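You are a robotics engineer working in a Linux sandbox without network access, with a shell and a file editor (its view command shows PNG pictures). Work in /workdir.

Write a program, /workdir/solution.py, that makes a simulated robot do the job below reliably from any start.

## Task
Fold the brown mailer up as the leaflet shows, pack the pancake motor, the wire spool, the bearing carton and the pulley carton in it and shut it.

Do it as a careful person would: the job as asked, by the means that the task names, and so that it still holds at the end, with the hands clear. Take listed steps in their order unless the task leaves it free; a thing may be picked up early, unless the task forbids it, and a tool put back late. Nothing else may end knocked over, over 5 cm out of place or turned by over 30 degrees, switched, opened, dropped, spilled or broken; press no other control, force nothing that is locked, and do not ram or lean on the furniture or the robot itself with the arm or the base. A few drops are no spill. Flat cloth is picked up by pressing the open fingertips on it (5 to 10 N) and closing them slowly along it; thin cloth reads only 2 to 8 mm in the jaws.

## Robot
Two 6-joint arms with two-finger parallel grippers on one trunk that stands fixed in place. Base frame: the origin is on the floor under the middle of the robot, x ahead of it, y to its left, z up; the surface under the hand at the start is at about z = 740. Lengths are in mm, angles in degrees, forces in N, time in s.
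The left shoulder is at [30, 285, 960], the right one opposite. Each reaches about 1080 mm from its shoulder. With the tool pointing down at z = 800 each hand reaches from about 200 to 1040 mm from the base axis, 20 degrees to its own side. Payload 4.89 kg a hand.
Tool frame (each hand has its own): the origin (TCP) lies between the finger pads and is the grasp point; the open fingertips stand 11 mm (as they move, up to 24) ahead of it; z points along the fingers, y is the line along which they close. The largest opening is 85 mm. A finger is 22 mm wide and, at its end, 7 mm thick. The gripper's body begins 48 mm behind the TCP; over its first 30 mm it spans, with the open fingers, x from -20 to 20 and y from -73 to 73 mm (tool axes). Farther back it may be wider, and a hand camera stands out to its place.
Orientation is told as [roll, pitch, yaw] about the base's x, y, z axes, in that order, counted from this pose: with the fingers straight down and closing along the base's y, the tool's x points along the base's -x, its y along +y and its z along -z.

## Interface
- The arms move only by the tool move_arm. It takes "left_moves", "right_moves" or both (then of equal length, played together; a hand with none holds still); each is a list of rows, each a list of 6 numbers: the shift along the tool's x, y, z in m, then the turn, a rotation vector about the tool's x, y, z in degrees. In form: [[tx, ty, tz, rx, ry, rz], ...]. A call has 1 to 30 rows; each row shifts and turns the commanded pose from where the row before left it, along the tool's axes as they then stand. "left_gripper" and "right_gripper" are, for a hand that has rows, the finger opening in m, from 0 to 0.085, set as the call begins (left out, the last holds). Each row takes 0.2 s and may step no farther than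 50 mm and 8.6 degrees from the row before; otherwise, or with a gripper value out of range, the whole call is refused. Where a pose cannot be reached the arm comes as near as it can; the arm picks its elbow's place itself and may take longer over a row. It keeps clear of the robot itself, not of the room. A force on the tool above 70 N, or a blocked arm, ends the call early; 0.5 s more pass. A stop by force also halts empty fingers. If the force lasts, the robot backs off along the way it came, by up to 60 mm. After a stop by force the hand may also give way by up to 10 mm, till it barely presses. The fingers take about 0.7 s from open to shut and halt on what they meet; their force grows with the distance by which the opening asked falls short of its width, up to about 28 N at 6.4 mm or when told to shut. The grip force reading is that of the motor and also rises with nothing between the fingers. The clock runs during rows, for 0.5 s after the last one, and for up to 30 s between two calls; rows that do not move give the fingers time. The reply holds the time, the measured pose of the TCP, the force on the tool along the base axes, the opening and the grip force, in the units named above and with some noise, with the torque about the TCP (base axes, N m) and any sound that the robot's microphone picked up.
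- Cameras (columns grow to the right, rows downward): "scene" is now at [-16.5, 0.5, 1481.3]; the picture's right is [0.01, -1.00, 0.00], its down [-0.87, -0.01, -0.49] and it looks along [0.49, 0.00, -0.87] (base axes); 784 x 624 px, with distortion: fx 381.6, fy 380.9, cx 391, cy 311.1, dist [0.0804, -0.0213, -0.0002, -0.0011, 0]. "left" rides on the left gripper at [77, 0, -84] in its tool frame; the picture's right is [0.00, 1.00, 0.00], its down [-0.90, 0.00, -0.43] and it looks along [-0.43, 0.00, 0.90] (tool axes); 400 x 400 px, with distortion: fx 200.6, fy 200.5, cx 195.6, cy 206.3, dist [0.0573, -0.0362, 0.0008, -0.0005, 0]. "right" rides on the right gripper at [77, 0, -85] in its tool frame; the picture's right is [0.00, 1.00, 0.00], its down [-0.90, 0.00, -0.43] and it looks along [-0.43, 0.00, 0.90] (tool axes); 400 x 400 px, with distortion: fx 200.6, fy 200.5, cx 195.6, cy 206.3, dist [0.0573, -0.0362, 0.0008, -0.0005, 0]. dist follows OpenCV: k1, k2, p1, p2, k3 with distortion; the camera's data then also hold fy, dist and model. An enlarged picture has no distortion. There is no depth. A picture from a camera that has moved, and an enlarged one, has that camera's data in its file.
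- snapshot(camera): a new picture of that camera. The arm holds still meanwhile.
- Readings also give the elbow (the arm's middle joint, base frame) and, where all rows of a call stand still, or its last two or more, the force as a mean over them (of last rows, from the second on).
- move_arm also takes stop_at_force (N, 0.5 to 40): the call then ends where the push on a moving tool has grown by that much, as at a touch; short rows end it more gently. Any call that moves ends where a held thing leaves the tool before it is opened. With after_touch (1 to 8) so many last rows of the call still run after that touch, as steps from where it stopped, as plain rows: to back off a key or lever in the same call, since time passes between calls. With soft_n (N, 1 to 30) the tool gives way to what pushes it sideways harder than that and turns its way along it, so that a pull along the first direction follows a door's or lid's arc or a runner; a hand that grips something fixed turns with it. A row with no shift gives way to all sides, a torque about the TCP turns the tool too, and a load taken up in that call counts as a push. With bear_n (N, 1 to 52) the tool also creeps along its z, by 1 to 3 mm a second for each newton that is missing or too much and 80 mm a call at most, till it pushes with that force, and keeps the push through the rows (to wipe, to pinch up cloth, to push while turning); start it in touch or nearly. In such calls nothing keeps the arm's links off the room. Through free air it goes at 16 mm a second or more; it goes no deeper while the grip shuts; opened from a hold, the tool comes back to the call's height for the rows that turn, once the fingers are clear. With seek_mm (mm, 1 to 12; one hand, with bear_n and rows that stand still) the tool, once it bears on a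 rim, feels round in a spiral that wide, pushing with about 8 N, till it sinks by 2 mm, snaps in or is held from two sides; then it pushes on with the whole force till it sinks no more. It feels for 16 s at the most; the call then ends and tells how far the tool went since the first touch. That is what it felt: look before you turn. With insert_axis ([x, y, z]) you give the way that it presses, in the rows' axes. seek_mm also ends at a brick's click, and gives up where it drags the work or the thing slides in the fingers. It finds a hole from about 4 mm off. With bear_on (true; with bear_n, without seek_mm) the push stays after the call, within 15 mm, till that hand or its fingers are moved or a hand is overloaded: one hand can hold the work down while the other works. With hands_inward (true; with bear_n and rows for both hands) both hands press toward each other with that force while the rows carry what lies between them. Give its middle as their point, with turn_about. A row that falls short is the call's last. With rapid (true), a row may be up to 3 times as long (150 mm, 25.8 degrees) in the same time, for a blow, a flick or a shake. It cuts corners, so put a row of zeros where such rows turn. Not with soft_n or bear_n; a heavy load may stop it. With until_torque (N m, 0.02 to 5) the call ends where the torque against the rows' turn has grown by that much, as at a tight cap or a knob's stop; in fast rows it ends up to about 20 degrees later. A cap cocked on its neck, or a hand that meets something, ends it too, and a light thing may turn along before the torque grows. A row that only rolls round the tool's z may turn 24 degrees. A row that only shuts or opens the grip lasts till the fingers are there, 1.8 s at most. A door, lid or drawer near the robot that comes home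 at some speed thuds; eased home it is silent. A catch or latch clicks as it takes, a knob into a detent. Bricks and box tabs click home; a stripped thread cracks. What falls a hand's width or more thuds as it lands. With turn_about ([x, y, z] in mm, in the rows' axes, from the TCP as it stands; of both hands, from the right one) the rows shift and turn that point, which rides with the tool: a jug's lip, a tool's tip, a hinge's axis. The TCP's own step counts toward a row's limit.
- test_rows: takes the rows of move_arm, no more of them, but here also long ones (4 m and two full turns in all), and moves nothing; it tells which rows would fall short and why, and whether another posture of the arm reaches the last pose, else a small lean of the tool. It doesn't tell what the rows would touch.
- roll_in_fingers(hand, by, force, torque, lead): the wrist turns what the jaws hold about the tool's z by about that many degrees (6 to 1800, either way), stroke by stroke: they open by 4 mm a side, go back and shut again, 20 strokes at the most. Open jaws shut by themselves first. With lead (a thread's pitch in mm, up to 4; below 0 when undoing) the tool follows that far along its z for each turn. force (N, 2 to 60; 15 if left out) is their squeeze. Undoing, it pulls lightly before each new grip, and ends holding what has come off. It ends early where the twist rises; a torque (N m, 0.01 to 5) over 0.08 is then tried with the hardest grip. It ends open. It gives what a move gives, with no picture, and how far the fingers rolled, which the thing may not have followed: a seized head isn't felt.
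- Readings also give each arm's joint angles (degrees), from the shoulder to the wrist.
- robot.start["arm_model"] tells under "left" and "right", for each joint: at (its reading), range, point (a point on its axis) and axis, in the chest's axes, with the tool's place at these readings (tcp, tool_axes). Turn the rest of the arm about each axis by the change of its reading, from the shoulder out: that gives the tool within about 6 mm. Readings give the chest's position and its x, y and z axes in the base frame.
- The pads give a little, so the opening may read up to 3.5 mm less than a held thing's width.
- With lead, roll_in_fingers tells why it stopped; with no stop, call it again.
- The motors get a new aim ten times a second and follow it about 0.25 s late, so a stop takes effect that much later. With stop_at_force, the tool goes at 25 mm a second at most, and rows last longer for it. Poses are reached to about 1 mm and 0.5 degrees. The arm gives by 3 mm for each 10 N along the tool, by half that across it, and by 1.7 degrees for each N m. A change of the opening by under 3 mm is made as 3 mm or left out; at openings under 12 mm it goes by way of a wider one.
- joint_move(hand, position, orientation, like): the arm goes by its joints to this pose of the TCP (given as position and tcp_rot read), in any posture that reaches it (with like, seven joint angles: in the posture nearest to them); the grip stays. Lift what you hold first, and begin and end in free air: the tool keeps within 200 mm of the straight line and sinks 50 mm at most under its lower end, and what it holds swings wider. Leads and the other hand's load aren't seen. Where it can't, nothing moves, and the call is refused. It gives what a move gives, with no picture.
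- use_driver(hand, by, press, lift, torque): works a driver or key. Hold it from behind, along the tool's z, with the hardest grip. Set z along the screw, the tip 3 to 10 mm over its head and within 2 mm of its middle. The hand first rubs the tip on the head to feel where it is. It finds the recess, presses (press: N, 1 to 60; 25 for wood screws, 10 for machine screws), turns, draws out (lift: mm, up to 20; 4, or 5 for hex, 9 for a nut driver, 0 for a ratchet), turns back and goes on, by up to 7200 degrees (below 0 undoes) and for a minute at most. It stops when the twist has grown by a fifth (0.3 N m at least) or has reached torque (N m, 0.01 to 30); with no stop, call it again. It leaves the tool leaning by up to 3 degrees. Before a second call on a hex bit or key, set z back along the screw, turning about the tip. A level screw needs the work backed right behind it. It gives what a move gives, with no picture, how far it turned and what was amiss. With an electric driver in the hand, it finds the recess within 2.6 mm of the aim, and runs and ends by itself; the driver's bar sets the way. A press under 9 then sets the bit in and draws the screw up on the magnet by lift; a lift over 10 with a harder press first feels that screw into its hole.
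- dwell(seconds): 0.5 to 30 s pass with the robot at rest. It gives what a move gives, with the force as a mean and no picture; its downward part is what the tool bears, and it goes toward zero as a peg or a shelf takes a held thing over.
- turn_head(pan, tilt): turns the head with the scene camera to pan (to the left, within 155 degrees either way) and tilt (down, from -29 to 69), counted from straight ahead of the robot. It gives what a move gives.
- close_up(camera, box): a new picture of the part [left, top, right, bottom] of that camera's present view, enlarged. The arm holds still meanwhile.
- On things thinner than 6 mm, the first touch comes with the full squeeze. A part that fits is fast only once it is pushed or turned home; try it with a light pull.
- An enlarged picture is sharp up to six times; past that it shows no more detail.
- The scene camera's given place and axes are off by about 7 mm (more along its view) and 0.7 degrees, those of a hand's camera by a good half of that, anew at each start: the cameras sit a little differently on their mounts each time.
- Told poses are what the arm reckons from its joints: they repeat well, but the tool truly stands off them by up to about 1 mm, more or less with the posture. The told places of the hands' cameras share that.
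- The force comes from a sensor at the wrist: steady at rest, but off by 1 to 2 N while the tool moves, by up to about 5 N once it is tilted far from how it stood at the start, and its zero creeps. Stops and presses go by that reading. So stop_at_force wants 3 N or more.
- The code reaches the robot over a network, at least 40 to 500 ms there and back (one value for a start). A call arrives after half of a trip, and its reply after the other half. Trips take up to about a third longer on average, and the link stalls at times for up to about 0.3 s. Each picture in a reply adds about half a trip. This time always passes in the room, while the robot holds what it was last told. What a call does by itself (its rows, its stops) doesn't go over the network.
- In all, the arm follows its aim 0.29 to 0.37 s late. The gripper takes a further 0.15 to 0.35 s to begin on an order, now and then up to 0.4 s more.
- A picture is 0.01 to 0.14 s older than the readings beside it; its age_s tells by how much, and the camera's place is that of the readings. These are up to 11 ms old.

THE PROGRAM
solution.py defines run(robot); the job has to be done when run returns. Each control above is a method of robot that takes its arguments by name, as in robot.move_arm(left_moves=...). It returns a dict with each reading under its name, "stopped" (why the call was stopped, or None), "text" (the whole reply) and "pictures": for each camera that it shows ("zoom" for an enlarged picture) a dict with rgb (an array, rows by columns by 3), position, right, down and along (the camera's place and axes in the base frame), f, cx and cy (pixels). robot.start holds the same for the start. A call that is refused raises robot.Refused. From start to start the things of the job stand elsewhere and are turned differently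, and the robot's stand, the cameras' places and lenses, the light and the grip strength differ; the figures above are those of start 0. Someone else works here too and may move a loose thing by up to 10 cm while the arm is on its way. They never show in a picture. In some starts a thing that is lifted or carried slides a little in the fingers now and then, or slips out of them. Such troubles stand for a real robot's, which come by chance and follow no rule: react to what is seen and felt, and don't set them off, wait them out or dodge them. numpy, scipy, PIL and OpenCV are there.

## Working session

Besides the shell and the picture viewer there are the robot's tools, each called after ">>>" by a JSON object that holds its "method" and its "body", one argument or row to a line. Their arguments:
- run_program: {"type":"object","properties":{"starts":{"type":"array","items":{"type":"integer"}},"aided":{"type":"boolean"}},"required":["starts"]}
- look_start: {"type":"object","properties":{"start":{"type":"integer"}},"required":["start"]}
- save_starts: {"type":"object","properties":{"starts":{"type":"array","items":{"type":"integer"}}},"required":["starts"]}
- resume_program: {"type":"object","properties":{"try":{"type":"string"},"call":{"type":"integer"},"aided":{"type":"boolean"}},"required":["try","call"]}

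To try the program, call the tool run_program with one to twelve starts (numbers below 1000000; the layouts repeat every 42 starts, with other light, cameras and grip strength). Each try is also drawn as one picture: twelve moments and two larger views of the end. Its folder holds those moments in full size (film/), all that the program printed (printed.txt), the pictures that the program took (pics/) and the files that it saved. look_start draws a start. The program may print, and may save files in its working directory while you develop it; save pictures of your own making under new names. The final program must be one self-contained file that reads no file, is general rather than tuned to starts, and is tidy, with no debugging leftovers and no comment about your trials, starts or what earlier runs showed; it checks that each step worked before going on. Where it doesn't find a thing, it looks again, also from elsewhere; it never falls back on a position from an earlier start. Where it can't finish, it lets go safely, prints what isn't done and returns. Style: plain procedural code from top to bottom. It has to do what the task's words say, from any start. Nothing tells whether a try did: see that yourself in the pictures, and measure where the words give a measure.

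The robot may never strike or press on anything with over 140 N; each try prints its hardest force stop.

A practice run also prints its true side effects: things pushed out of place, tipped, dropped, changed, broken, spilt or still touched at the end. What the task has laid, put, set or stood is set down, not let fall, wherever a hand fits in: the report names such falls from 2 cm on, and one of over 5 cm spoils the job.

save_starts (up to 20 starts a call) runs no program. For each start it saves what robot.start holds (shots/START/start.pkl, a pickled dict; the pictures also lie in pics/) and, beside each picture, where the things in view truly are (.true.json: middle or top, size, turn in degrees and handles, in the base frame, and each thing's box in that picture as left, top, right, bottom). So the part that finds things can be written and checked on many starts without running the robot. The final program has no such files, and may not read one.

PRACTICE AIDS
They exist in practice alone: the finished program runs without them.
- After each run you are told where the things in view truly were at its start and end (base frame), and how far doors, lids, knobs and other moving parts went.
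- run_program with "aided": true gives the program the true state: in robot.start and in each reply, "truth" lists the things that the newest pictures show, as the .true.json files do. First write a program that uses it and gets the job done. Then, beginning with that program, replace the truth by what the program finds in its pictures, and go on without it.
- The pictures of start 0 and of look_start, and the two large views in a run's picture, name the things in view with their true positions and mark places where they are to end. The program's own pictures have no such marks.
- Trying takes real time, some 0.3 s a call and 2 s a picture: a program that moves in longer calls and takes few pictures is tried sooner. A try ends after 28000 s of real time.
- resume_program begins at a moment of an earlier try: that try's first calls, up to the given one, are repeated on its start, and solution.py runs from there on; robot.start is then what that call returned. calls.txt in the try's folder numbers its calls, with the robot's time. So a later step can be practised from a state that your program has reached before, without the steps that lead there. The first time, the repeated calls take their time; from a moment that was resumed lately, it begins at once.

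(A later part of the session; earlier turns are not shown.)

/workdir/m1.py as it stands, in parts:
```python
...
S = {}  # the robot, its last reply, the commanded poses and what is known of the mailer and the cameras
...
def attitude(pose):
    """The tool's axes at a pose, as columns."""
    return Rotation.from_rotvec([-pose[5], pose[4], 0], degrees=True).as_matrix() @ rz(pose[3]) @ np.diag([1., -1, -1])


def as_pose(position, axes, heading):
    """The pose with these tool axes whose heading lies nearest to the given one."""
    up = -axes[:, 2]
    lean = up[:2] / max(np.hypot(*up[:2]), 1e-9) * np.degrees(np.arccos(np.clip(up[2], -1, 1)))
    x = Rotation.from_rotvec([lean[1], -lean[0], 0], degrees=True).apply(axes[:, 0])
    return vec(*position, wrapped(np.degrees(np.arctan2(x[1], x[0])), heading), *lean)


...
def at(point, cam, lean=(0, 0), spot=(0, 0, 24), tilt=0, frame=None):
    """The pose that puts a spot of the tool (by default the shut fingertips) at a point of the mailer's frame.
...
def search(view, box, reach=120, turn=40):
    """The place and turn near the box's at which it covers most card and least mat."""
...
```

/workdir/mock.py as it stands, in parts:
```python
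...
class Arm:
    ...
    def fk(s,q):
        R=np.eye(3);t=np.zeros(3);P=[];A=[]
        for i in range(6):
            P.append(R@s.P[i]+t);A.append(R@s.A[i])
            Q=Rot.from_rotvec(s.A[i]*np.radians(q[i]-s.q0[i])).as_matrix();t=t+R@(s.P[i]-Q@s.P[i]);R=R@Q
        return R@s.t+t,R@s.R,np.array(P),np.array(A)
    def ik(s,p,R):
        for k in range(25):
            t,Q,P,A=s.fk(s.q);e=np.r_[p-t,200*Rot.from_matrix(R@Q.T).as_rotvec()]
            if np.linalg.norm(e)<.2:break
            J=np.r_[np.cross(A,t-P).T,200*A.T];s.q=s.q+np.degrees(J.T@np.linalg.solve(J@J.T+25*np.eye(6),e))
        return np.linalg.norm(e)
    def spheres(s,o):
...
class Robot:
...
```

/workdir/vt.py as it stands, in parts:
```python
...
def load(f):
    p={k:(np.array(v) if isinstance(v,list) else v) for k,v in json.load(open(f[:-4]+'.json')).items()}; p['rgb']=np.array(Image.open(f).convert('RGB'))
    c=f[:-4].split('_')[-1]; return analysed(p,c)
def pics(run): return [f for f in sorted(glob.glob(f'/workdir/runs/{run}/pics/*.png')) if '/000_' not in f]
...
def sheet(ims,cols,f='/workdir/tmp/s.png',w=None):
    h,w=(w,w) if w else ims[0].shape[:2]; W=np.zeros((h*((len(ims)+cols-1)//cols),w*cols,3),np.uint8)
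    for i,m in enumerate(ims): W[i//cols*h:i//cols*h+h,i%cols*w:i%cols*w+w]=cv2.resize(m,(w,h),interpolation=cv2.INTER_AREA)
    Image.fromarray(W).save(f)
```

```bash
cd /workdir && f(){ sed 's/  */ /g; s/\[ /[/g' | cut -c1-${1:-230}; }; echo S5; grep ' front ' runs/033_start5/moves.txt | head -22 | tail -17 | f 150; echo S7; grep ' back ' runs/033_start7/moves.txt | awk '$1>150&&$1<177' | f; echo S19; grep ' front ' runs/033_start19/moves.txt | awk '$1>40&&$1<64' | f 170;  grep ' back ' runs/033_start19/moves.txt | awk '$1>168&&$1<184' | f 170; grep -A3 '^398.2' runs/033_start7/moves.txt | f 120
```

```text
S5
36.4 front move |l[-24.8 19.1 4.2] F[-0.3 -1.6 33.5] o0.0 |r[323.8 143.6 220. ] F[0.1 0.1 0. ] o85.2 
39.9 front move |l[-24.7 19.1 4.2] F[-0.9 -1.8 33.6] o0.0 |r[35.6 -92.1 95.3] F[0.4 0.1 0.3] o60.5 
41.6 front move |l[-25.6 20.9 4.2] F[-0.7 -1.7 33.6] o0.0 |r[35.6 -92.1 24.7] F[0.1 -0.2 0.5] o60.5 ["right hand out of reach, approached as far as th
42.8 front move |l[-25.6 20.9 4.2] F[-1. -1.8 33.9] o0.0 |r[35.7 -91.2 24.1] F[1.1 0.7 0.3] o60.5 ["right hand out of reach, approached as far as the 
44.2 front move |l[-25.6 20.9 4.2] F[-0.9 -1.6 34. ] o0.0 |r[35.7 -88.7 32.7] F[-0. 0.6 0.5] o60.5 
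45.2 front move |l[-25.6 20.9 4.2] F[-0.9 -1.8 34.2] o0.0 |r[35.7 -94.3 33.8] F[0.1 0.2 0.7] o60.5 ["right hand out of reach, approached as far as the
48.2 front move |l[-25.6 20.9 4.2] F[-0.7 -1.8 34.2] o0.0 |r[35.4 -49. 69.9] F[0. 0. 0.1] o60.5 
49.7 front move |l[-25.6 20.9 4.2] F[-1.6 -1.8 34. ] o0.0 |r[35.8 -92.7 106.1] F[0.6 0. 0.9] o60.5 
51.0 front move |l[-25.2 21.1 5.1] F[1.8 -1.3 4.6] o0.0 |r[49.5 -127.9 86.5] F[-0.6 0.2 -0.1] o0.0 ["right hand out of reach, approached as far as the
66.4 front move |l[-247.7 114.2 204.3] F[0.9 -0.1 0.2] o0.0 |r[321.4 145.6 219.4] F[0.4 -0.2 0.6] o85.2 
67.4 front move |l[-247.7 114.2 204.3] F[0.8 -0. 0. ] o0.0 |r[321.4 145.6 219.5] F[0.2 -0.2 0.5] o85.2 
69.4 front move |l[-25.3 19.2 106.2] F[-0.8 -0.1 0.2] o0.0 |r[321.4 145.6 219.4] F[0.5 -0.4 0.5] o85.2 
71.3 front move |l[-25.4 19.8 11.8] F[-0.6 0.8 0.2] o0.0 |r[322.4 138.8 219.4] F[0.2 0. 0.7] o85.2 
72.9 front move |l[-25.3 20. 4.3] F[-0.3 -3.8 30.2] o0.0 |r[322.7 138.3 218.7] F[0.3 -0.1 0.1] o85.2 
73.9 front move |l[-25.3 20. 4.2] F[-0.3 -2.7 36.9] o0.0 |r[323.1 138.9 219.1] F[0.5 -0.1 0.1] o85.2 
77.4 front move |l[-25.3 20. 4.2] F[-1. -2.6 37.1] o0.0 |r[35.5 -93.1 93.7] F[0.5 0.3 0. ] o60.1 
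79.1 front move |l[-26.1 25.2 4.2] F[-0.5 -2.7 36.7] o0.0 |r[35.4 -93.2 25.2] F[-0.2 0.5 0.7] o60.1 ["right hand out of reach, approached as far as th
S7
152.6 back move |l[-16. 60. 184.4] F[-2.2 2.5 2.1] o2.8 |r[9.1 -8.6 5.7] F[11.4 -5. 37.2] o0.0 tuck=-11 front=90 back=65 lid=37 RFE=-43 LFE=-43 
157.4 back dwel |l[-16.1 59.5 184.4] F[-3.1 2. 2.2] o2.8 |r[9.1 -8.4 5.4] F[10.4 -4.7 36.9] o0.0 tuck=-11 front=90 back=65 lid=37 RFE=-43 LFE=-43 
159.7 back move |l[-15.8 161.8 147.3] F[-3.3 3.3 3.8] o2.8 |r[9.1 -8.4 5.4] F[10. -4.9 36.9] o0.0 tuck=29 front=90 lid=34 back=27 RFE=-43 LFE=-43 
163.0 back move |l[-15.9 161.9 152.7] F[-0.7 0.5 0.2] o60.8 |r[8.9 -8.3 5.4] F[9.6 -4.5 36.7] o0.0 tuck=16 front=90 lid=19 back=34 RFE=-43 LFE=-43 
164.2 back move |l[-15.5 160.1 195.9] F[-0.5 0.5 -0.2] o60.4 |r[8.9 -8.3 5.4] F[9.4 -4.4 36.6] o0.0 front=90 tuck=15 back=32 RFE=-43 LFE=-43 lid=18 
167.4 back move |l[-5.8 115.9 23.5] F[-2. 2.2 2.8] o0.0 |r[8.8 -8.2 5.4] F[9.1 -4.2 36.3] o0.0 front=90 lid=23 back=44 RFE=-43 tuck=15 
170.9 back move |l[-5.8 25.9 30.4] F[-3.7 12.7 18.1] o0.0 |r[8.6 -8.2 5.5] F[9. -4.6 37. ] o0.0 back=139 front=90 lid=-46 RFE=-43 LBE=-7 RBE=-7 LFE=-43 
174.8 back dwel |l[-5.9 24.9 29.5] F[-4.2 11.3 15.9] o0.0 |r[8.5 -8.2 5.5] F[8.6 -4.5 37.1] o0.0 back=140 front=90 lid=-49 RFE=-43 LBE=-12 RBE=-12 tuck=10 
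176.2 back move |l[-6. 25.6 31.2] F[-1.9 4.9 8.7] o0.0 |r[9. -9.4 6.7] F[1.2 -1.4 2.1] o0.0 back=137 front=90 lid=-44 RFE=-43 LBE=-7 RBE=-7 LFE=-43 ['stopped in row 3 (right hand): the force on the tool passed its limit at 70 N (t
S19
41.5 front move |l[-24.5 18.4 3.8] F[-0.5 -0.4 34.1] o0.0 |r[35.6 -93.4 94.7] F[-0.8 0.6 0.9] o60.4 
43.4 front move |l[-25.1 21. 3.8] F[-1.3 -1.1 34. ] o0.0 |r[35.4 -93. 9.9] F[0.1 0.9 1. ] o60.1 
45.5 front move |l[-25.1 21.1 3.8] F[-1.2 -0.7 34. ] o0.0 |r[36.2 -83.3 2.5] F[0.1 -7.1 0.5] o61.1 
46.8 front move |l[-25.1 21.1 3.8] F[-1.4 -0.7 33.8] o0.0 |r[36.2 -82.4 11.2] F[1.2 -8.1 -1. ] o61.1 front=9 
48.1 front move |l[-25. 21.5 3.8] F[1.1 0.2 34.2] o0.0 |r[35.9 -76.6 20.9] F[0.1 0.5 0.6] o60.4 
49.6 front move |l[-25.1 21.4 3.8] F[1.4 0.3 34.5] o0.0 |r[35.6 -93.2 4.8] F[-0.7 0.4 1.4] o60.1 
52.6 front move |l[-25.1 21.4 3.8] F[1.5 0.1 34.3] o0.0 |r[35.6 -47.2 40.6] F[-0.2 -0.5 0.7] o60.4 
54.4 front move |l[-25.1 21.4 3.8] F[1.2 -0. 34.1] o0.0 |r[36.1 -91.2 76.1] F[-0.2 0.7 -0.1] o60.4 
55.8 front move |l[-25.1 21.4 3.8] F[1.3 0.1 33.6] o0.0 |r[50.4 -128.9 15.7] F[-0.5 -0.6 0.7] o0.0 
59.4 front move |l[-25.1 21.4 3.8] F[1.2 0.4 34.4] o0.0 |r[50.6 -16.6 8.8] F[-0.5 -0.2 1.4] o0.0 
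169.4 back move |l[-14.6 253.5 10.4] F[-0.3 -0. 0. ] o60.4 |r[29.2 134.3 5.5] F[7.5 -9.5 34.8] o0.0 front=90 
171.5 back move |l[-15.1 242.5 2.9] F[0.8 0.4 -0.4] o60.4 |r[29.2 134.3 5.5] F[7.1 -9.2 35. ] o0.0 front=90 
173.8 back move |l[-14.5 239.6 10.8] F[0.2 -0.4 -0.8] o60.4 |r[29.1 134.4 5.5] F[6.7 -9.2 35.1] o0.0 front=90 
175.3 back move |l[-15. 253.5 4.8] F[-0.4 -0.2 0.2] o60.4 |r[29.1 134.4 5.5] F[6.6 -9.2 34.8] o0.0 front=90 
178.5 back move |l[-15.1 212.2 35.3] F[0.1 0.6 -0.3] o60.4 |r[29. 134.5 5.5] F[6.8 -8.7 34.8] o0.0 front=90 
181.0 back move |l[-15.4 222.7 22.4] F[0.1 -0.1 0.3] o0.0 |r[28.9 134.6 5.5] F[6.4 -8.6 34.9] o0.0 front=90 
182.7 back move |l[-15.4 222.7 22.4] F[0.3 0.2 0.4] o0.0 |r[28.9 134.6 5.5] F[6.5 -8.5 34.8] o0.0 front=90 
398.2 rollR move |l[-45.2 -1.8 5. ] F[-0.2 -3.9 7.4] o0.0 |r[86.7 0.2 63.6] F[0.1 -0.1 3.9] o0.0 RI=74 LFE=91 LBE=88 RFE
400.3 rollR move |l[-45.1 -1.9 5.2] F[0.2 -1.8 5.3] o0.0 |r[84.2 0.2 61.7] F[-3.7 -4.5 30.5] o0.0 RI=77 LFE=91 LBE=88 RF
403.2 rollR move |l[-45.2 -1.4 5.1] F[-0.2 -1.9 5.9] o0.0 |r[130. -0.6 139.1] F[-0.5 0.6 0.6] o0.0 LFE=91 LBE=88 front=8
406.6 let move |l[-73.4 -2.9 91.3] F[-0.4 -0.4 0.2] o0.0 |r[122.6 -1.2 229.4] F[-0.3 0.5 0.5] o0.0 LFE=91 LBE=88 lid=-22
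```

```bash
cd /workdir && grep -A6 '== back 156' runs/033_start19/log.txt | cut -c1-200; grep -h 'stopped' runs/033_start5/moves.txt | head -1 | cut -c150-500; cat > tmp/e8.py <<'E'
import sys; sys.path.insert(0,'/workdir')
exec(open('/workdir/vt.py').read())
import mock
r=mock.Robot(5); S['box']=dict(x=308,y=211,yaw=-94)
def goto(h,pose):
    a=r.arm[h]; t,Q,_,_=a.fk(a.q); p0=as_pose(t,Q,pose[3])
    for k in np.linspace(0,1,30): p=p0+(pose-p0)*k; a.ik(p[:3],attitude(p))
    t,Q,P,A=a.fk(a.q); print(h,a.q.round(),'\n',P.round(),t.round()); return a.spheres(60)
A=goto(L,at((-25,20,4),-180,(110,25))); B=goto(R,at((35,-93,10),0,(-90,4.5)))
D=np.linalg.norm(A[:,None,:3]-B[None,:,:3],axis=2)-A[:,None,3]-B[None,:,3];a,b=np.unravel_index(D.argmin(),D.shape);print(D.min(),A[a],B[b])
P=pics('033_start7'); print([p[-14:] for p in P[12:17]])
sheet([load(p)['rgb'][60:460,150:550] for p in (P[14],pics('033_start5')[9])]+[load(pics('033_start5')[11])['rgb']],3,w=600)
E
python3 tmp/e8.py
```

```text
== back 156
  look#18 q0.95 d[0.8 0.3 0.1] err[ 0.4  0.2 -0.2] front=90/90 LFE=-45 RFE=-46
  look#19 q0.98 d[2.4 0.  0.1] err[ 2.8  0.2 -0.2] front=90 LFE=-45 RFE=-46
  FAIL the fingers missed the card ['fold_back:578', 'raise_lid:552', 'pinch:502']
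== let 183
== see 188
  look#21 q0.89 d[-4.9 -2.  -0.5] err[ 0.9 -0.7  0.3] front=88/90 back=0 LFE=-41/-44 RFE=-42/-44
as far as the arm can: row 3 (row 3: the arm would meet the robot's body; short by 13.0 mm and 0.0 degrees)", "stopped in row 3 (right hand): the arm was blocked (arm near the robot's body); the commanded pose is now the measured one"]
left [  3.  15. 137. 128.  82. -93.] 
 [[  60.  420.  960.]
 [  53.  282.  960.]
 [ 168.  407. 1371.]
 [ 353.  397. 1025.]
 [ 347.  270. 1025.]
 [ 397.  254.  894.]] [339. 237. 766.]
right [ 65.  35. 104. 140.  94. -21.] 
 [[  60. -420.  960.]
 [ -65. -362.  960.]
 [ 157. -195. 1307.]
 [ 265.   40. 1012.]
 [ 150.   93. 1012.]
 [ 200.  184.  916.]] [211. 183. 774.]
48.09742912022864 [  76.7  280.9 1051.3   60.     0. ] [ 190.4  184.2 1035.2   42.     4. ]
['/068_right.png', 's/076_left.png', '/110_scene.png', '/116_right.png', '/120_right.png']
```

View /workdir/tmp/s.png

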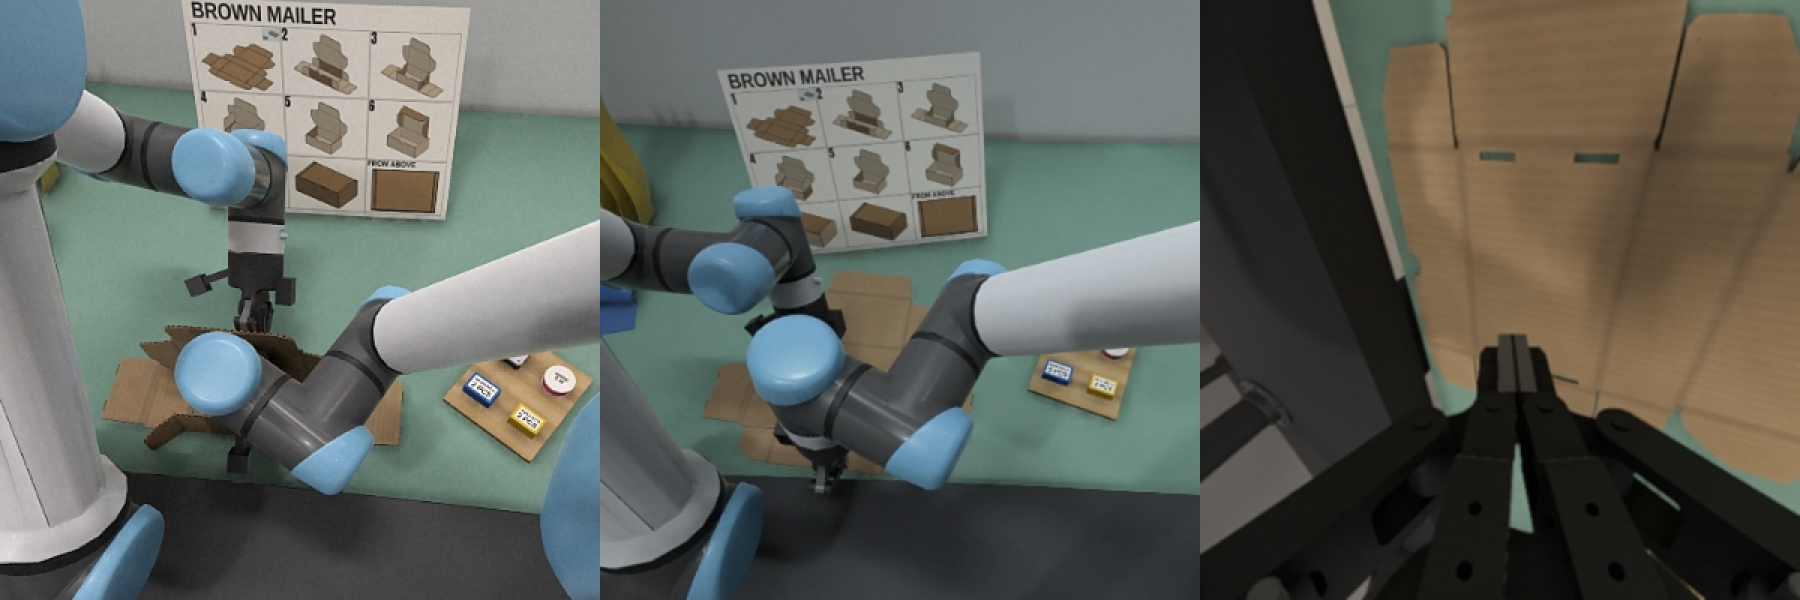

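```bash
cd /workdir && cat > tmp/lifts.py <<'E'
import sys,re,glob
for run in sys.argv[1:]:
  for d in sorted(glob.glob(f'/workdir/runs/{run}*')):
    L=open(d+'/moves.txt').read().split('\n'); out=[]
    for l in L:
        w=l.split()
        if len(w)<3: continue
        for step,h,key in (('front','r','front'),('back','l','tuck'),('raise','l','tuck')):
            m=re.search(r'\|'+h+r'\[([^\]]*)\] F\[([^\]]*)\] o([\d.]+)',l)
            if w[1]==step and 58<float(m[3])<63:
                p=list(map(float,m[1].split()));F=list(map(float,m[2].split()))
                if p[2]<48 and p[2]>-5:
                    a=re.search(key+r'=(-?\d+)',l); out.append((key,f"w{p[2]:.1f}F{F[1]:.0f},{F[2]:.0f}a{a[1] if a else 0}"))
    for key in ('front','tuck'): print(d[-11:],key,' '.join(b for a,b in out if a==key))
E
python3 tmp/lifts.py 031 033_start12 033_start7 033_start19; grep -n '17[0-9]\.' runs/033_start7/calls.txt | cut -c1-80
```

```text
031_start12 front w9.5F0,-0a0 w2.6F-8,1a0 w9.6F-9,-2a7 w18.2F-9,-2a16 w27.0F-11,-0a25 w34.9F-11,2a34 w3.6F0,-0a12 w41.5F-5,2a66
031_start12 tuck w9.3F0,1a0 w2.3F4,1a0 w11.1F8,-1a10 w18.4F10,-1a18 w26.3F11,1a28 w32.5F10,2a36 w4.4F-0,1a13 w36.5F5,3a66
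/031_start8 front w8.9F1,0a0 w2.2F-4,-0a0 w10.1F-8,-2a8 w18.7F-9,-2a17 w26.9F-10,-0a26 w34.9F-10,2a35 w4.0F0,0a12 w41.3F-5,2a65
/031_start8 tuck w10.1F0,-0a0 w3.6F7,-0a0 w12.0F9,-2a11 w19.2F10,-1a19 w27.0F10,-0a29 w33.9F9,1a38 w5.3F0,0a14 w36.9F6,3a67
033_start12 front w10.1F0,-0a0 w2.7F-7,3a0 w10.0F-9,-1a8 w18.3F-9,-2a16 w27.0F-12,0a25 w35.8F-11,2a35 w4.2F0,0a12 w41.2F-5,2a66
033_start12 tuck w9.6F0,0a0 w2.5F2,2a0 w10.6F8,-1a9 w18.2F10,-0a18 w25.9F11,0a27 w33.0F10,2a37 w4.0F-0,1a13 w36.9F6,4a64
/033_start7 front w9.5F1,2a0 w2.2F-4,3a0 w9.9F-5,-2a7 w17.4F-9,-3a15 w26.3F-10,1a24 w33.9F-11,3a32 w3.8F0,2a10 w41.4F-5,3a64
/033_start7 tuck w9.2F1,0a0 w2.6F9,0a0 w10.7F10,-1a9 w18.7F11,-0a18 w26.4F12,1a28 w33.3F10,3a37 w4.2F1,1a14 w35.5F5,2a68
033_start19 front w9.9F1,1a0 w2.5F-7,0a0 w11.2F-8,-1a9 w20.9F0,1a0 w4.8F0,1a0 w40.6F-0,1a0 w9.1F0,1a0 w2.4F-10,2a0 w10.1F-8,-0a8 w19.4F-10,-1a17 w27.9F-10,1a27 w36.3F-12,4a36 w4.1F0,1a13 w40.9F-5,3a67
033_start19 tuck w10.4F-0,0a0 w2.9F0,-0a0 w10.8F-0,-1a0 w4.8F-0,0a0 w35.3F1,-0a0 w9.4F0,0a0 w2.8F4,-1a0 w10.7F8,-3a10 w17.9F10,-2a18 w25.7F11,0a28 w32.5F10,1a37 w4.6F0,-0a13 w36.8F6,2a65
83:83 170.9 s move_arm
84:84 174.8 s dwell
85:85 176.2 s move_arm
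86:86 176.6 s snapshot
87:87 179.7 s move_arm
```

```bash
cd /workdir && cat m1.py
```

```text
"""Folds a roll-end tuck-top mailer with two arms, packs four spares in it and shuts it.

Places on the mailer are told in its own frame: u to the right, v toward the lid, w up from the table.
Directions in the plane are degrees from u. A pose is (x, y, z, heading of the camera's side, lean toward x,
lean toward y) in the base frame. Folded card springs back by two fifths, so every crease is bent well past
the angle that it is to keep.
"""
import re

import cv2
import numpy as np
from scipy.ndimage import map_coordinates
from scipy.spatial.transform import Rotation

L, R = HANDS = 'left', 'right'
SIDE = {L: -1, R: 1}
OTHER = {L: R, R: L}
TABLE = 740
PARK = {L: (440, 450, 970, -270, 0, 0), R: (430, -120, 970, -90, 0, 0)}
NEAR, FAR = (305, 205, -90), (455, 205, -90)  # where the mailer has room behind it, and in front of it
TRIES = 3
S = {}  # the robot, its last reply, the commanded poses and what is known of the mailer and the cameras


# ---------------------------------------------------------------- geometry

def vec(*x):
    return np.array(x, float)


def cs(deg):
    return vec(np.cos(np.radians(deg)), np.sin(np.radians(deg)))


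def turned(axis, deg):
    c, s = cs(deg)
    x, y, z = axis
    return c * np.eye(3) + s * np.array([[0, -z, y], [z, 0, -x], [-y, x, 0]]) + (1 - c) * np.outer(axis, axis)


def rz(deg):
    return turned((0, 0, 1), deg)


def wrapped(deg, near, period=360):
    return near + (deg - near + period / 2) % period - period / 2


def attitude(pose):
    """The tool's axes at a pose, as columns."""
    return Rotation.from_rotvec([-pose[5], pose[4], 0], degrees=True).as_matrix() @ rz(pose[3]) @ np.diag([1., -1, -1])


def as_pose(position, axes, heading):
    """The pose with these tool axes whose heading lies nearest to the given one."""
    up = -axes[:, 2]
    lean = up[:2] / max(np.hypot(*up[:2]), 1e-9) * np.degrees(np.arccos(np.clip(up[2], -1, 1)))
    x = Rotation.from_rotvec([lean[1], -lean[0], 0], degrees=True).apply(axes[:, 0])
    return vec(*position, wrapped(np.degrees(np.arctan2(x[1], x[0])), heading), *lean)


def box_frame():
    return S['box']['x'], S['box']['y'], S['box']['yaw']


def local(point):
    x, y, yaw = box_frame()
    return (point - vec(x, y, TABLE)) @ rz(yaw)


def at(point, cam, lean=(0, 0), spot=(0, 0, 24), tilt=0, frame=None):
    """The pose that puts a spot of the tool (by default the shut fingertips) at a point of the mailer's frame.

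    cam: direction of the camera's side; lean: direction and angle; tilt: a further lean toward the robot.
    """
    x, y, yaw = frame or box_frame()
    axes = rz(yaw) @ turned((1, 0, 0), tilt) @ attitude((0, 0, 0, cam, *(cs(lean[0]) * lean[1])))
    return as_pose(vec(x, y, TABLE) + rz(yaw) @ vec(*point) - axes @ vec(*spot), axes, cam + yaw)


def moved(pose, shift):
    return pose + vec(*(rz(S['box']['yaw']) @ vec(*shift)), 0, 0, 0)


def tip(opening):
    """How far the fingertips stand ahead of the TCP."""
    return np.sqrt(57.5 ** 2 - (opening / 2 - 5.7) ** 2) - 33.2


def pad(cam, toward, opening, back=0):
    """The end of the pad of the finger that stands in this direction from the tool's middle."""
    return 0, opening / 2 * np.sign(cs(cam - 90) @ cs(toward)), tip(opening) + back


def flank(cam, toward):
    """The outer edge of the shut fingertips in this direction."""
    return 0, 6.5 * np.sign(cs(cam - 90) @ cs(toward)), 24


def bulge(direction, cam, lean, tilt=0):
    """How far the shut fingertips stand out from their middle in a direction."""
    corners = np.array([(x, s * y, z) for x in (-11, 11) for s in (-1, 1) for y, z in ((6.5, 0), (13, -6))])
    return (corners @ attitude(at((0, 0, 0), cam, lean, tilt=tilt, frame=(0, 0, 0))).T @ direction).max()


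def arc(crease, out, angle, radius, behind=0):
    """A point on a flap that has been raised from the table by an angle, or so far behind it."""
    c, s = cs(angle)
    return vec(*(vec(*crease) + cs(out) * (radius * c + behind * s)), 1.5 + radius * s - behind * c)


def on_lid(u, along, inside, opening):
    """A point of the lid, counted from its hinge, when it stands open by an angle."""
    c, s = cs(opening)
    return vec(u, 56.5 - along * c - inside * s, 59.5 + along * s - inside * c)


# ---------------------------------------------------------------- moving

def measured(hand, heading):
    axes = Rotation.from_euler('xyz', S['reply'][hand + '_tcp_rot'], degrees=True).as_matrix() @ np.diag([-1., 1, -1])
    return as_pose(S['reply'][hand + '_position'], axes, heading)


def force(hand):
    return vec(*S['reply'][hand + '_contact_force']) @ rz(S['box']['yaw'])


def gap(hand):
    return S['reply'][hand + '_opening']


def loaded():
    """Whether the right hand still has the spare that it took."""
    return bool(S['load']) and abs(gap(R) - S['load']) < 4


def require(condition, trouble):
    if not condition:
        raise RuntimeError(trouble)


def row(a, b):
    axes = attitude(a)
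    turn = Rotation.from_matrix(axes.T @ attitude(b)).as_rotvec(degrees=True)
    return np.r_[axes.T @ (b[:3] - a[:3]) / 1000, turn].tolist()


def go(paths, grip=None, step=45, wait=0):
    """Move hands through their poses together, in rows of at most `step` mm, then stand for `wait` rows."""
    grip = grip or {}
    paths = {h: np.atleast_2d(paths.get(h, S['cmd'][h])) for h in HANDS if h in paths or h in grip}
    plan = [dict(S['cmd'])]
    for i in range(max(map(len, paths.values()))):
        start = plan[-1]
        ways = {h: path[min(i, len(path) - 1)] - start[h] for h, path in paths.items()}
        rows = max(max(np.linalg.norm(w[:3]) / step, np.linalg.norm(w[3:]) / 8.2, 1) for w in ways.values())
        rows = int(np.ceil(rows - 1e-6))
        plan += [{**start, **{h: start[h] + w * k / rows for h, w in ways.items()}} for k in range(1, rows + 1)]
    plan = plan[1:] + plan[-1:] * wait
    orders = {h + '_gripper': opening / 1000 for h, opening in grip.items()}
    while plan:
        part = [S['cmd']] + plan[:30]
        moves = {h + '_moves': [row(a[h], b[h]) for a, b in zip(part, part[1:])] for h in paths}
        reply = S['reply'] = S['robot'].move_arm(**moves, **orders)
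        S['clicks'] += str(reply.get('heard')).count('click')
        if not reply['stopped']:
            S['cmd'], plan = dict(part[-1]), plan[30:]
            continue
        for h in HANDS:
            if h in paths or np.linalg.norm(force(h)) < 8:
                S['cmd'][h] = measured(h, S['cmd'][h][3])
        require('left the tool' in reply['text'], 'a hand met something')
        require(not S['load'] or loaded(), 'it slipped from the fingers')
        rest = plan[min(int(re.search(r'stopped in row (\d+)', reply['text'])[1]), len(plan)) - 1:]
        return go({h: [poses[h] for poses in rest] for h in HANDS}, grip)


def shift(hand, by, **options):
    go({hand: moved(S['cmd'][hand], by)}, **options)


def dwell(seconds):
    S['reply'] = S['robot'].dwell(seconds=seconds)


def park(*hands):
    go({h: moved(S['cmd'][h], (0, 0, max(0, TABLE + 175 - S['cmd'][h][2]))) for h in hands})
    go({h: PARK[h] for h in hands})


# ---------------------------------------------------------------- the mailer's shape

def mirrored(half):
    return half + [(-u, v) for u, v in half[::-1]]


def blank():
    """Each panel's parent, a point of its crease, its direction from the crease, and its outline when flat."""
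    panels = {
        'base': (None, (0, 0), 0, mirrored([(93.3, -56.5), (93.3, 56.5)])),
        'front': ('base', (0, -56.5), -90, mirrored([(90, -114.5), (90, -56.5)])),
        'back': ('base', (0, 56.5), 90, mirrored([(90, 56.5), (90, 114.5)])),
        'lid': ('back', (0, 114.5), 90, mirrored([(82, 114.5), (82, 224)])),
        'tuck': ('lid', (0, 224), 90, mirrored([(77, 224), (77, 256), (71.5, 269), (56, 275.6)])),
    }
    ear = [(90, 58), (138, 58), (142, 62), (142, 97.5), (117, 110.3), (90, 112.4)]
    wing = [(82, 117), (96, 121), (109, 130.5), (118, 142), (131, 163), (131, 199), (82, 217)]
    for side, su in SIDE.items():
        for name, parent, crease, outline in (
                ('front ear', 'front', 90, [(u, -v) for u, v in ear]),
                ('back ear', 'back', 90, ear),
                ('wing', 'lid', 82, wing),
                ('outer', 'base', 93.3, [(93.3, -57.5), (151.3, -57.5), (151.3, 57.5), (93.3, 57.5)]),
                ('top', side + ' outer', 151.3, [(151.3, -54), (158, -54), (158, 54), (151.3, 54)]),
                ('inner', side + ' top', 158, [(158, -54), (213.9, -50.7), (213.9, 50.7), (158, 54)])):
            panels[f'{side} {name}'] = parent, (su * crease, 0), 90 - 90 * su, [(su * u, v) for u, v in outline]
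    return panels


def outline_samples():
    """Points along every panel's outline: their places, the direction of the edge, and the panel's number."""
    points, tangents, owners = [], [], []
    for number, (_, _, _, outline) in enumerate(PANELS.values()):
        corners = np.array([(u, v, 0.) for u, v in outline])
        for a, b in zip(corners, np.roll(corners, -1, axis=0)):
            length = np.linalg.norm(b - a)
            count = max(1, int(length / 6))
            points += [a + (b - a) * (k + .5) / count for k in range(count)]
            tangents += [(b - a) / length] * count
            owners += [number] * count
    return np.array(points), np.array(tangents), np.array(owners)


PANELS = blank()
POINTS, TANGENTS, OWNERS = outline_samples()
FACES = POINTS - (0, 0, 1.5), POINTS + (0, 0, 1.5)


def placed(box, points, owners=OWNERS):
    """Where points of the flat blank lie in the base frame, given the box's place and crease angles."""
    turns, shifts = {None: rz(box['yaw'])}, {None: vec(box['x'], box['y'], TABLE + 1.5)}
    for name, (parent, crease, out, _) in PANELS.items():
        fold = turned(vec(*cs(out - 90), 0), box[name]) if box.get(name) else np.eye(3)
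        turns[name] = turns[parent] @ fold
        shifts[name] = shifts[parent] + turns[parent] @ (vec(*crease, 0) - fold @ vec(*crease, 0))
    turns, shifts = (np.array([table[name] for name in PANELS]) for table in (turns, shifts))
    return np.einsum('nij,nj->ni', turns[owners], points) + shifts[owners]


def expect(angles, spread=0):
    """Note the angles that creases should now have, and by how much they may differ."""
    S['box'].update(angles)
    S['spread'].update(dict.fromkeys(angles, spread))


# ---------------------------------------------------------------- seeing

def project(view, points):
    """The pixels of base-frame points; not a number for those far outside the picture."""
    x, y, z = (np.subtract(points, view['position']) @ view[axis] for axis in ('right', 'down', 'along'))
    z = np.where(z > np.hypot(x, y) / 1.7, z, np.nan)
    x, y = x / z, y / z
    k1, k2, p1, p2, k3 = view['dist']
    r2 = x * x + y * y
    gain = 1 + k1 * r2 + k2 * r2 ** 2 + k3 * r2 ** 3
    x, y = x * gain + 2 * p1 * x * y + p2 * (r2 + 2 * x * x), y * gain + p1 * (r2 + 2 * y * y) + 2 * p2 * x * y
    return np.stack([x * view['f'] + view['cx'], y * view['fy'] + view['cy']], axis=-1)


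def unproject(view, pixels, height):
    """The (x, y) at which the rays of pixels pass a height."""
    lens = np.array([[view['f'], 0, view['cx']], [0, view['fy'], view['cy']], [0, 0, 1]])
    flat = cv2.undistortPoints(np.reshape(pixels, (-1, 1, 2)).astype(float), lens, np.array(view['dist']))[:, 0]
    rays = flat @ [view['right'], view['down']] + view['along']
    return (view['position'] + rays * (height - view['position'][2]) / rays[:, 2:])[:, :2]


def corrected(view, fix):
    """The view with its camera shifted along, and turned about, its own axes."""
    axes = np.array([view['right'], view['down'], view['along']])
    right, down, along = Rotation.from_rotvec(fix[3:], degrees=True).as_matrix() @ axes
    return {**view, 'position': view['position'] + fix[:3] @ axes, 'right': right, 'down': down, 'along': along}


def analysed(view, camera):
    """The view with its colours told against those of the mat, which takes out the camera's colour cast."""
    rgb = view['rgb'].astype(np.float32)
    red, light, blue = cv2.split(cv2.GaussianBlur(rgb, (0, 0), 1) + 4)
    red, blue = np.log(red / light), np.log(blue / light)
    green = (red < -.08) & (red > -.45) & (blue < .03) & (light > 70) & (light < 245)
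    if green.sum() > 2000:
        S['tint'][camera] = [np.median(channel[green]) for channel in (red, light, blue)]
    mat_red, mat_light, mat_blue = S['tint'].get(camera, (-.23, 165, -.09))
    red, light, blue = red - mat_red, light / mat_light, blue - mat_blue
    return {**corrected(view, S['fix'][camera]), 'red': red, 'blue': blue, 'light': light,
            'mat': (red < .11) & (np.abs(blue) < .14) & (red - blue < .2) & (light > .29),
            'card': (red > .12) & (red - blue > .33) & (red - blue < 1),
            'coolness': cv2.GaussianBlur(rgb[..., 2] - rgb[..., 0] * np.exp(mat_blue - mat_red - .56), (0, 0), .7)}


def picture(camera):
    return analysed(S['robot'].snapshot(camera=camera)['pictures'][camera], camera)


def sample(image, pixels, order=0):
    pixels = np.nan_to_num(pixels, nan=-9)
    return map_coordinates(image.astype(np.float32), [pixels[..., 1], pixels[..., 0]], order=order)


def silhouette(view, box):
    body = np.zeros(view['mat'].shape, np.uint8)
    faces = np.array([project(view, placed(box, face)) for face in FACES])
    seen = np.isfinite(faces).all(axis=(0, 2))
    for number in np.unique(OWNERS[seen]):
        corners = faces[:, seen & (OWNERS == number)].reshape(-1, 2)
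        cv2.fillConvexPoly(body, cv2.convexHull((corners * 8).astype(np.int32)), 1, shift=3)
    return body


def outline_matches(view, box, reach):
    """Points of the mailer's silhouette, each with the place near it where the picture passes from card to mat."""
    under, over, ahead = (project(view, placed(box, points)) for points in (*FACES, FACES[1] + TANGENTS))
    seen = np.isfinite(under + over + ahead).all(axis=1)
    normals = (ahead - over)[:, ::-1] * (1, -1) / np.linalg.norm(ahead - over, axis=1, keepdims=True)
    for number in np.unique(OWNERS[seen]):
        own = seen & (OWNERS == number)
        normals[own] *= np.sign(np.sum((over[own] - over[own].mean(axis=0)) * normals[own], axis=1))[:, None]
    upper = np.sum((over - under) * normals, axis=1, keepdims=True) > 0
    points, pixels = np.where(upper, FACES[1], FACES[0]), np.where(upper, over, under)
    body = silhouette(view, box)
    free = seen & (sample(body, pixels + 2 * normals) + sample(body, pixels + 5 * normals) == 0)
    steps = np.arange(-reach - 4, reach + 4.1, .5)
    lines = pixels[:, None] + steps[:, None] * normals[:, None]
    cool, mat, card = sample(view['coolness'], lines, 1), sample(view['mat'], lines) > 0, sample(view['card'], lines) > 0
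    rise, steps = cool[:, 9:-7] - cool[:, 7:-9], steps[8:-8]
    before, after = np.roll(rise, 1, axis=1), np.roll(rise, -1, axis=1)
    edges = mat[:, 14:-2] & (card[:, 3:-13] | card[:, :-16]) & (rise > 3) & (rise >= before) & (rise > after)
    edges[:, [0, -1]] = False
    best = np.arange(len(rise)), np.argmax(edges * rise * (1 - .5 * np.abs(steps) / reach), axis=1)
    offsets = (steps + .25 * (after - before) / np.maximum(2 * rise - before - after, 1e-3))[best]
    found = free & edges[best]
    shown = free & (mat | card)[:, [0, -1]].all(axis=1)
    return points[found], OWNERS[found], (pixels + offsets[:, None] * normals)[found], normals[found], np.sum(shown | found)


def fit(views, box, spread, mount=0., reaches=(14, 8, 4, 2.5)):
    """Fit the box's entries named in `spread`, and the camera's mount, to the outline that the views show.

    Gives the box, the mount's correction and the share of the outline that lies where it should.
    """
    start = np.r_[[box[name] for name in spread], np.zeros(6 if mount else 0)]
    sigma = np.r_[list(spread.values()), mount * vec(1, 1, 1, .12, .12, .12)][:len(start)]

    def unpacked(x):
        return {**box, **dict(zip(spread, x))}, [corrected(view, x[-6:]) if mount else view for view in views]

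    def misses(x):
        now, seen = unpacked(x)
        return np.nan_to_num(np.concatenate([np.sum((project(view, placed(now, points, owners)) - edge) * normals, axis=1)
                                             for view, (points, owners, edge, normals, _) in zip(seen, matches)]))

    x = start.copy()
    for reach in reaches:
        now, seen = unpacked(x)
        matches = [outline_matches(view, now, reach) for view in seen]
        for _ in range(3):
            miss = misses(x)
            slopes = np.stack([(misses(x + step) - miss) * 100 for step in np.eye(len(x)) / 100], axis=1)
            weights = 1 / (1 + (miss * 4 / reach) ** 2)
            x -= np.linalg.solve(slopes.T * weights @ slopes + np.diag(sigma ** -2.),
                                 slopes.T @ (weights * miss) + (x - start) / sigma ** 2)
    return unpacked(x)[0], x[-6:], np.sum(np.abs(misses(x)) < 1.5) / max(sum(match[4] for match in matches), 40)


def search(view, box, reach=120, turn=40):
    """The place and turn near the box's at which it covers most card and least mat."""
    middles = np.array([POINTS[OWNERS == number].mean(axis=0) for number in range(len(PANELS))])[OWNERS]
    inside = (POINTS + (middles - POINTS) * np.resize((.15, .6), len(POINTS))[:, None])[::3]
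    worth = cv2.GaussianBlur(view['card'] - 2 * view['mat'].astype(np.float32), (0, 0), 2)
    shifts = np.array([(dx, dy, 0) for dx in range(-reach, reach + 1, 8) for dy in range(-reach, reach + 1, 8)])
    yaws = box['yaw'] + np.arange(-turn, turn + 1, 5)
    scores = np.array([sample(worth, project(view, placed({**box, 'yaw': yaw}, inside, OWNERS[::3]) + shifts[:, None])).sum(axis=1)
                       for yaw in yaws])
    i, j = np.unravel_index(scores.argmax(), scores.shape)
    return {**box, 'x': box['x'] + shifts[j, 0], 'y': box['y'] + shifts[j, 1], 'yaw': yaws[i]}


def likeliest(view, box, name, low, high):
    """The angle of a crease at which the mailer covers most card and least mat; in doubt, the expected one."""
    angles = np.r_[box[name], np.arange(low, high + 1, 4)]
    worth = view['card'].astype(int) - view['mat']
    scores = [np.sum(worth * silhouette(view, {**box, name: angle})) - 3 * abs(angle - box[name]) for angle in angles]
    return angles[np.argmax(scores)]


def match(view, doubts):
    """The box as a view shows it, and how well that fits. `doubts` gives ranges for creases that may have failed."""
    spread = {name: width for name, width in S['spread'].items() if width}
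    results = []
    for wide in (False, True):
        box, _, quality = fit([view], search(view, S['box']) if wide else S['box'], spread)
        if doubts:
            for name, (low, high) in doubts.items():
                box[name] = likeliest(view, box, name, low, high)
            box, _, quality = fit([view], box, spread)
        results.append((quality, box))
        if quality > .75:
            break
    return max(results, key=lambda result: result[0])


def look(hand, doubts=None):
    """Bring the mailer's place and angles up to date from a hand's camera; if need be, from higher up."""
    pose = S['cmd'][hand]
    for rise in (0, 60, 120):
        if rise:
            go({hand: moved(pose, (0, 0, rise))})
        quality, box = match(picture(hand), doubts)
        if quality > .55:
            S['box'] = box
            return
    raise RuntimeError('the mailer was not where it should be')


def verify(hand, least, trouble):
    """Look at the creases that this step was to fold and require that they stand at the least angle."""
    look(hand, S['doubts'])
    require(min(S['box'][name] for name in S['doubts']) > least, trouble)


def find_mailer():
    """Find the blank from the head; then each hand views it from three sides, which also shows how its camera sits."""
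    view = picture('scene')
    box, _, quality = fit([view], search(view, S['box'], 200, 55), {'x': 20, 'y': 20, 'yaw': 10}, reaches=(6, 3))
    require(quality > .4, 'the flat mailer was not seen')
    S['box'] = box
    for hand in HANDS:
        su, views, frame = SIDE[hand], [], (*at((0, 50, 0), 0)[:2], -90)
        for point, cam in (((-60 * su, -10, 150), -90 - 85 * su), ((0, 20, 200), -90), ((60 * su, -10, 150), -90 + 90 * su)):
            go({hand: at(point, cam, frame=frame)}, {hand: 85}, wait=1)
            views.append(picture(hand))
        box, fix, quality = fit(views, S['box'], {'x': 20, 'y': 20, 'yaw': 5}, 4., (24, 12, 6, 3, 2.5))
        require(quality > .75, 'the views of the mailer did not agree')
        S['box'], S['fix'][hand] = box, S['fix'][hand] + fix
        if hand == L:
            park(L)
```

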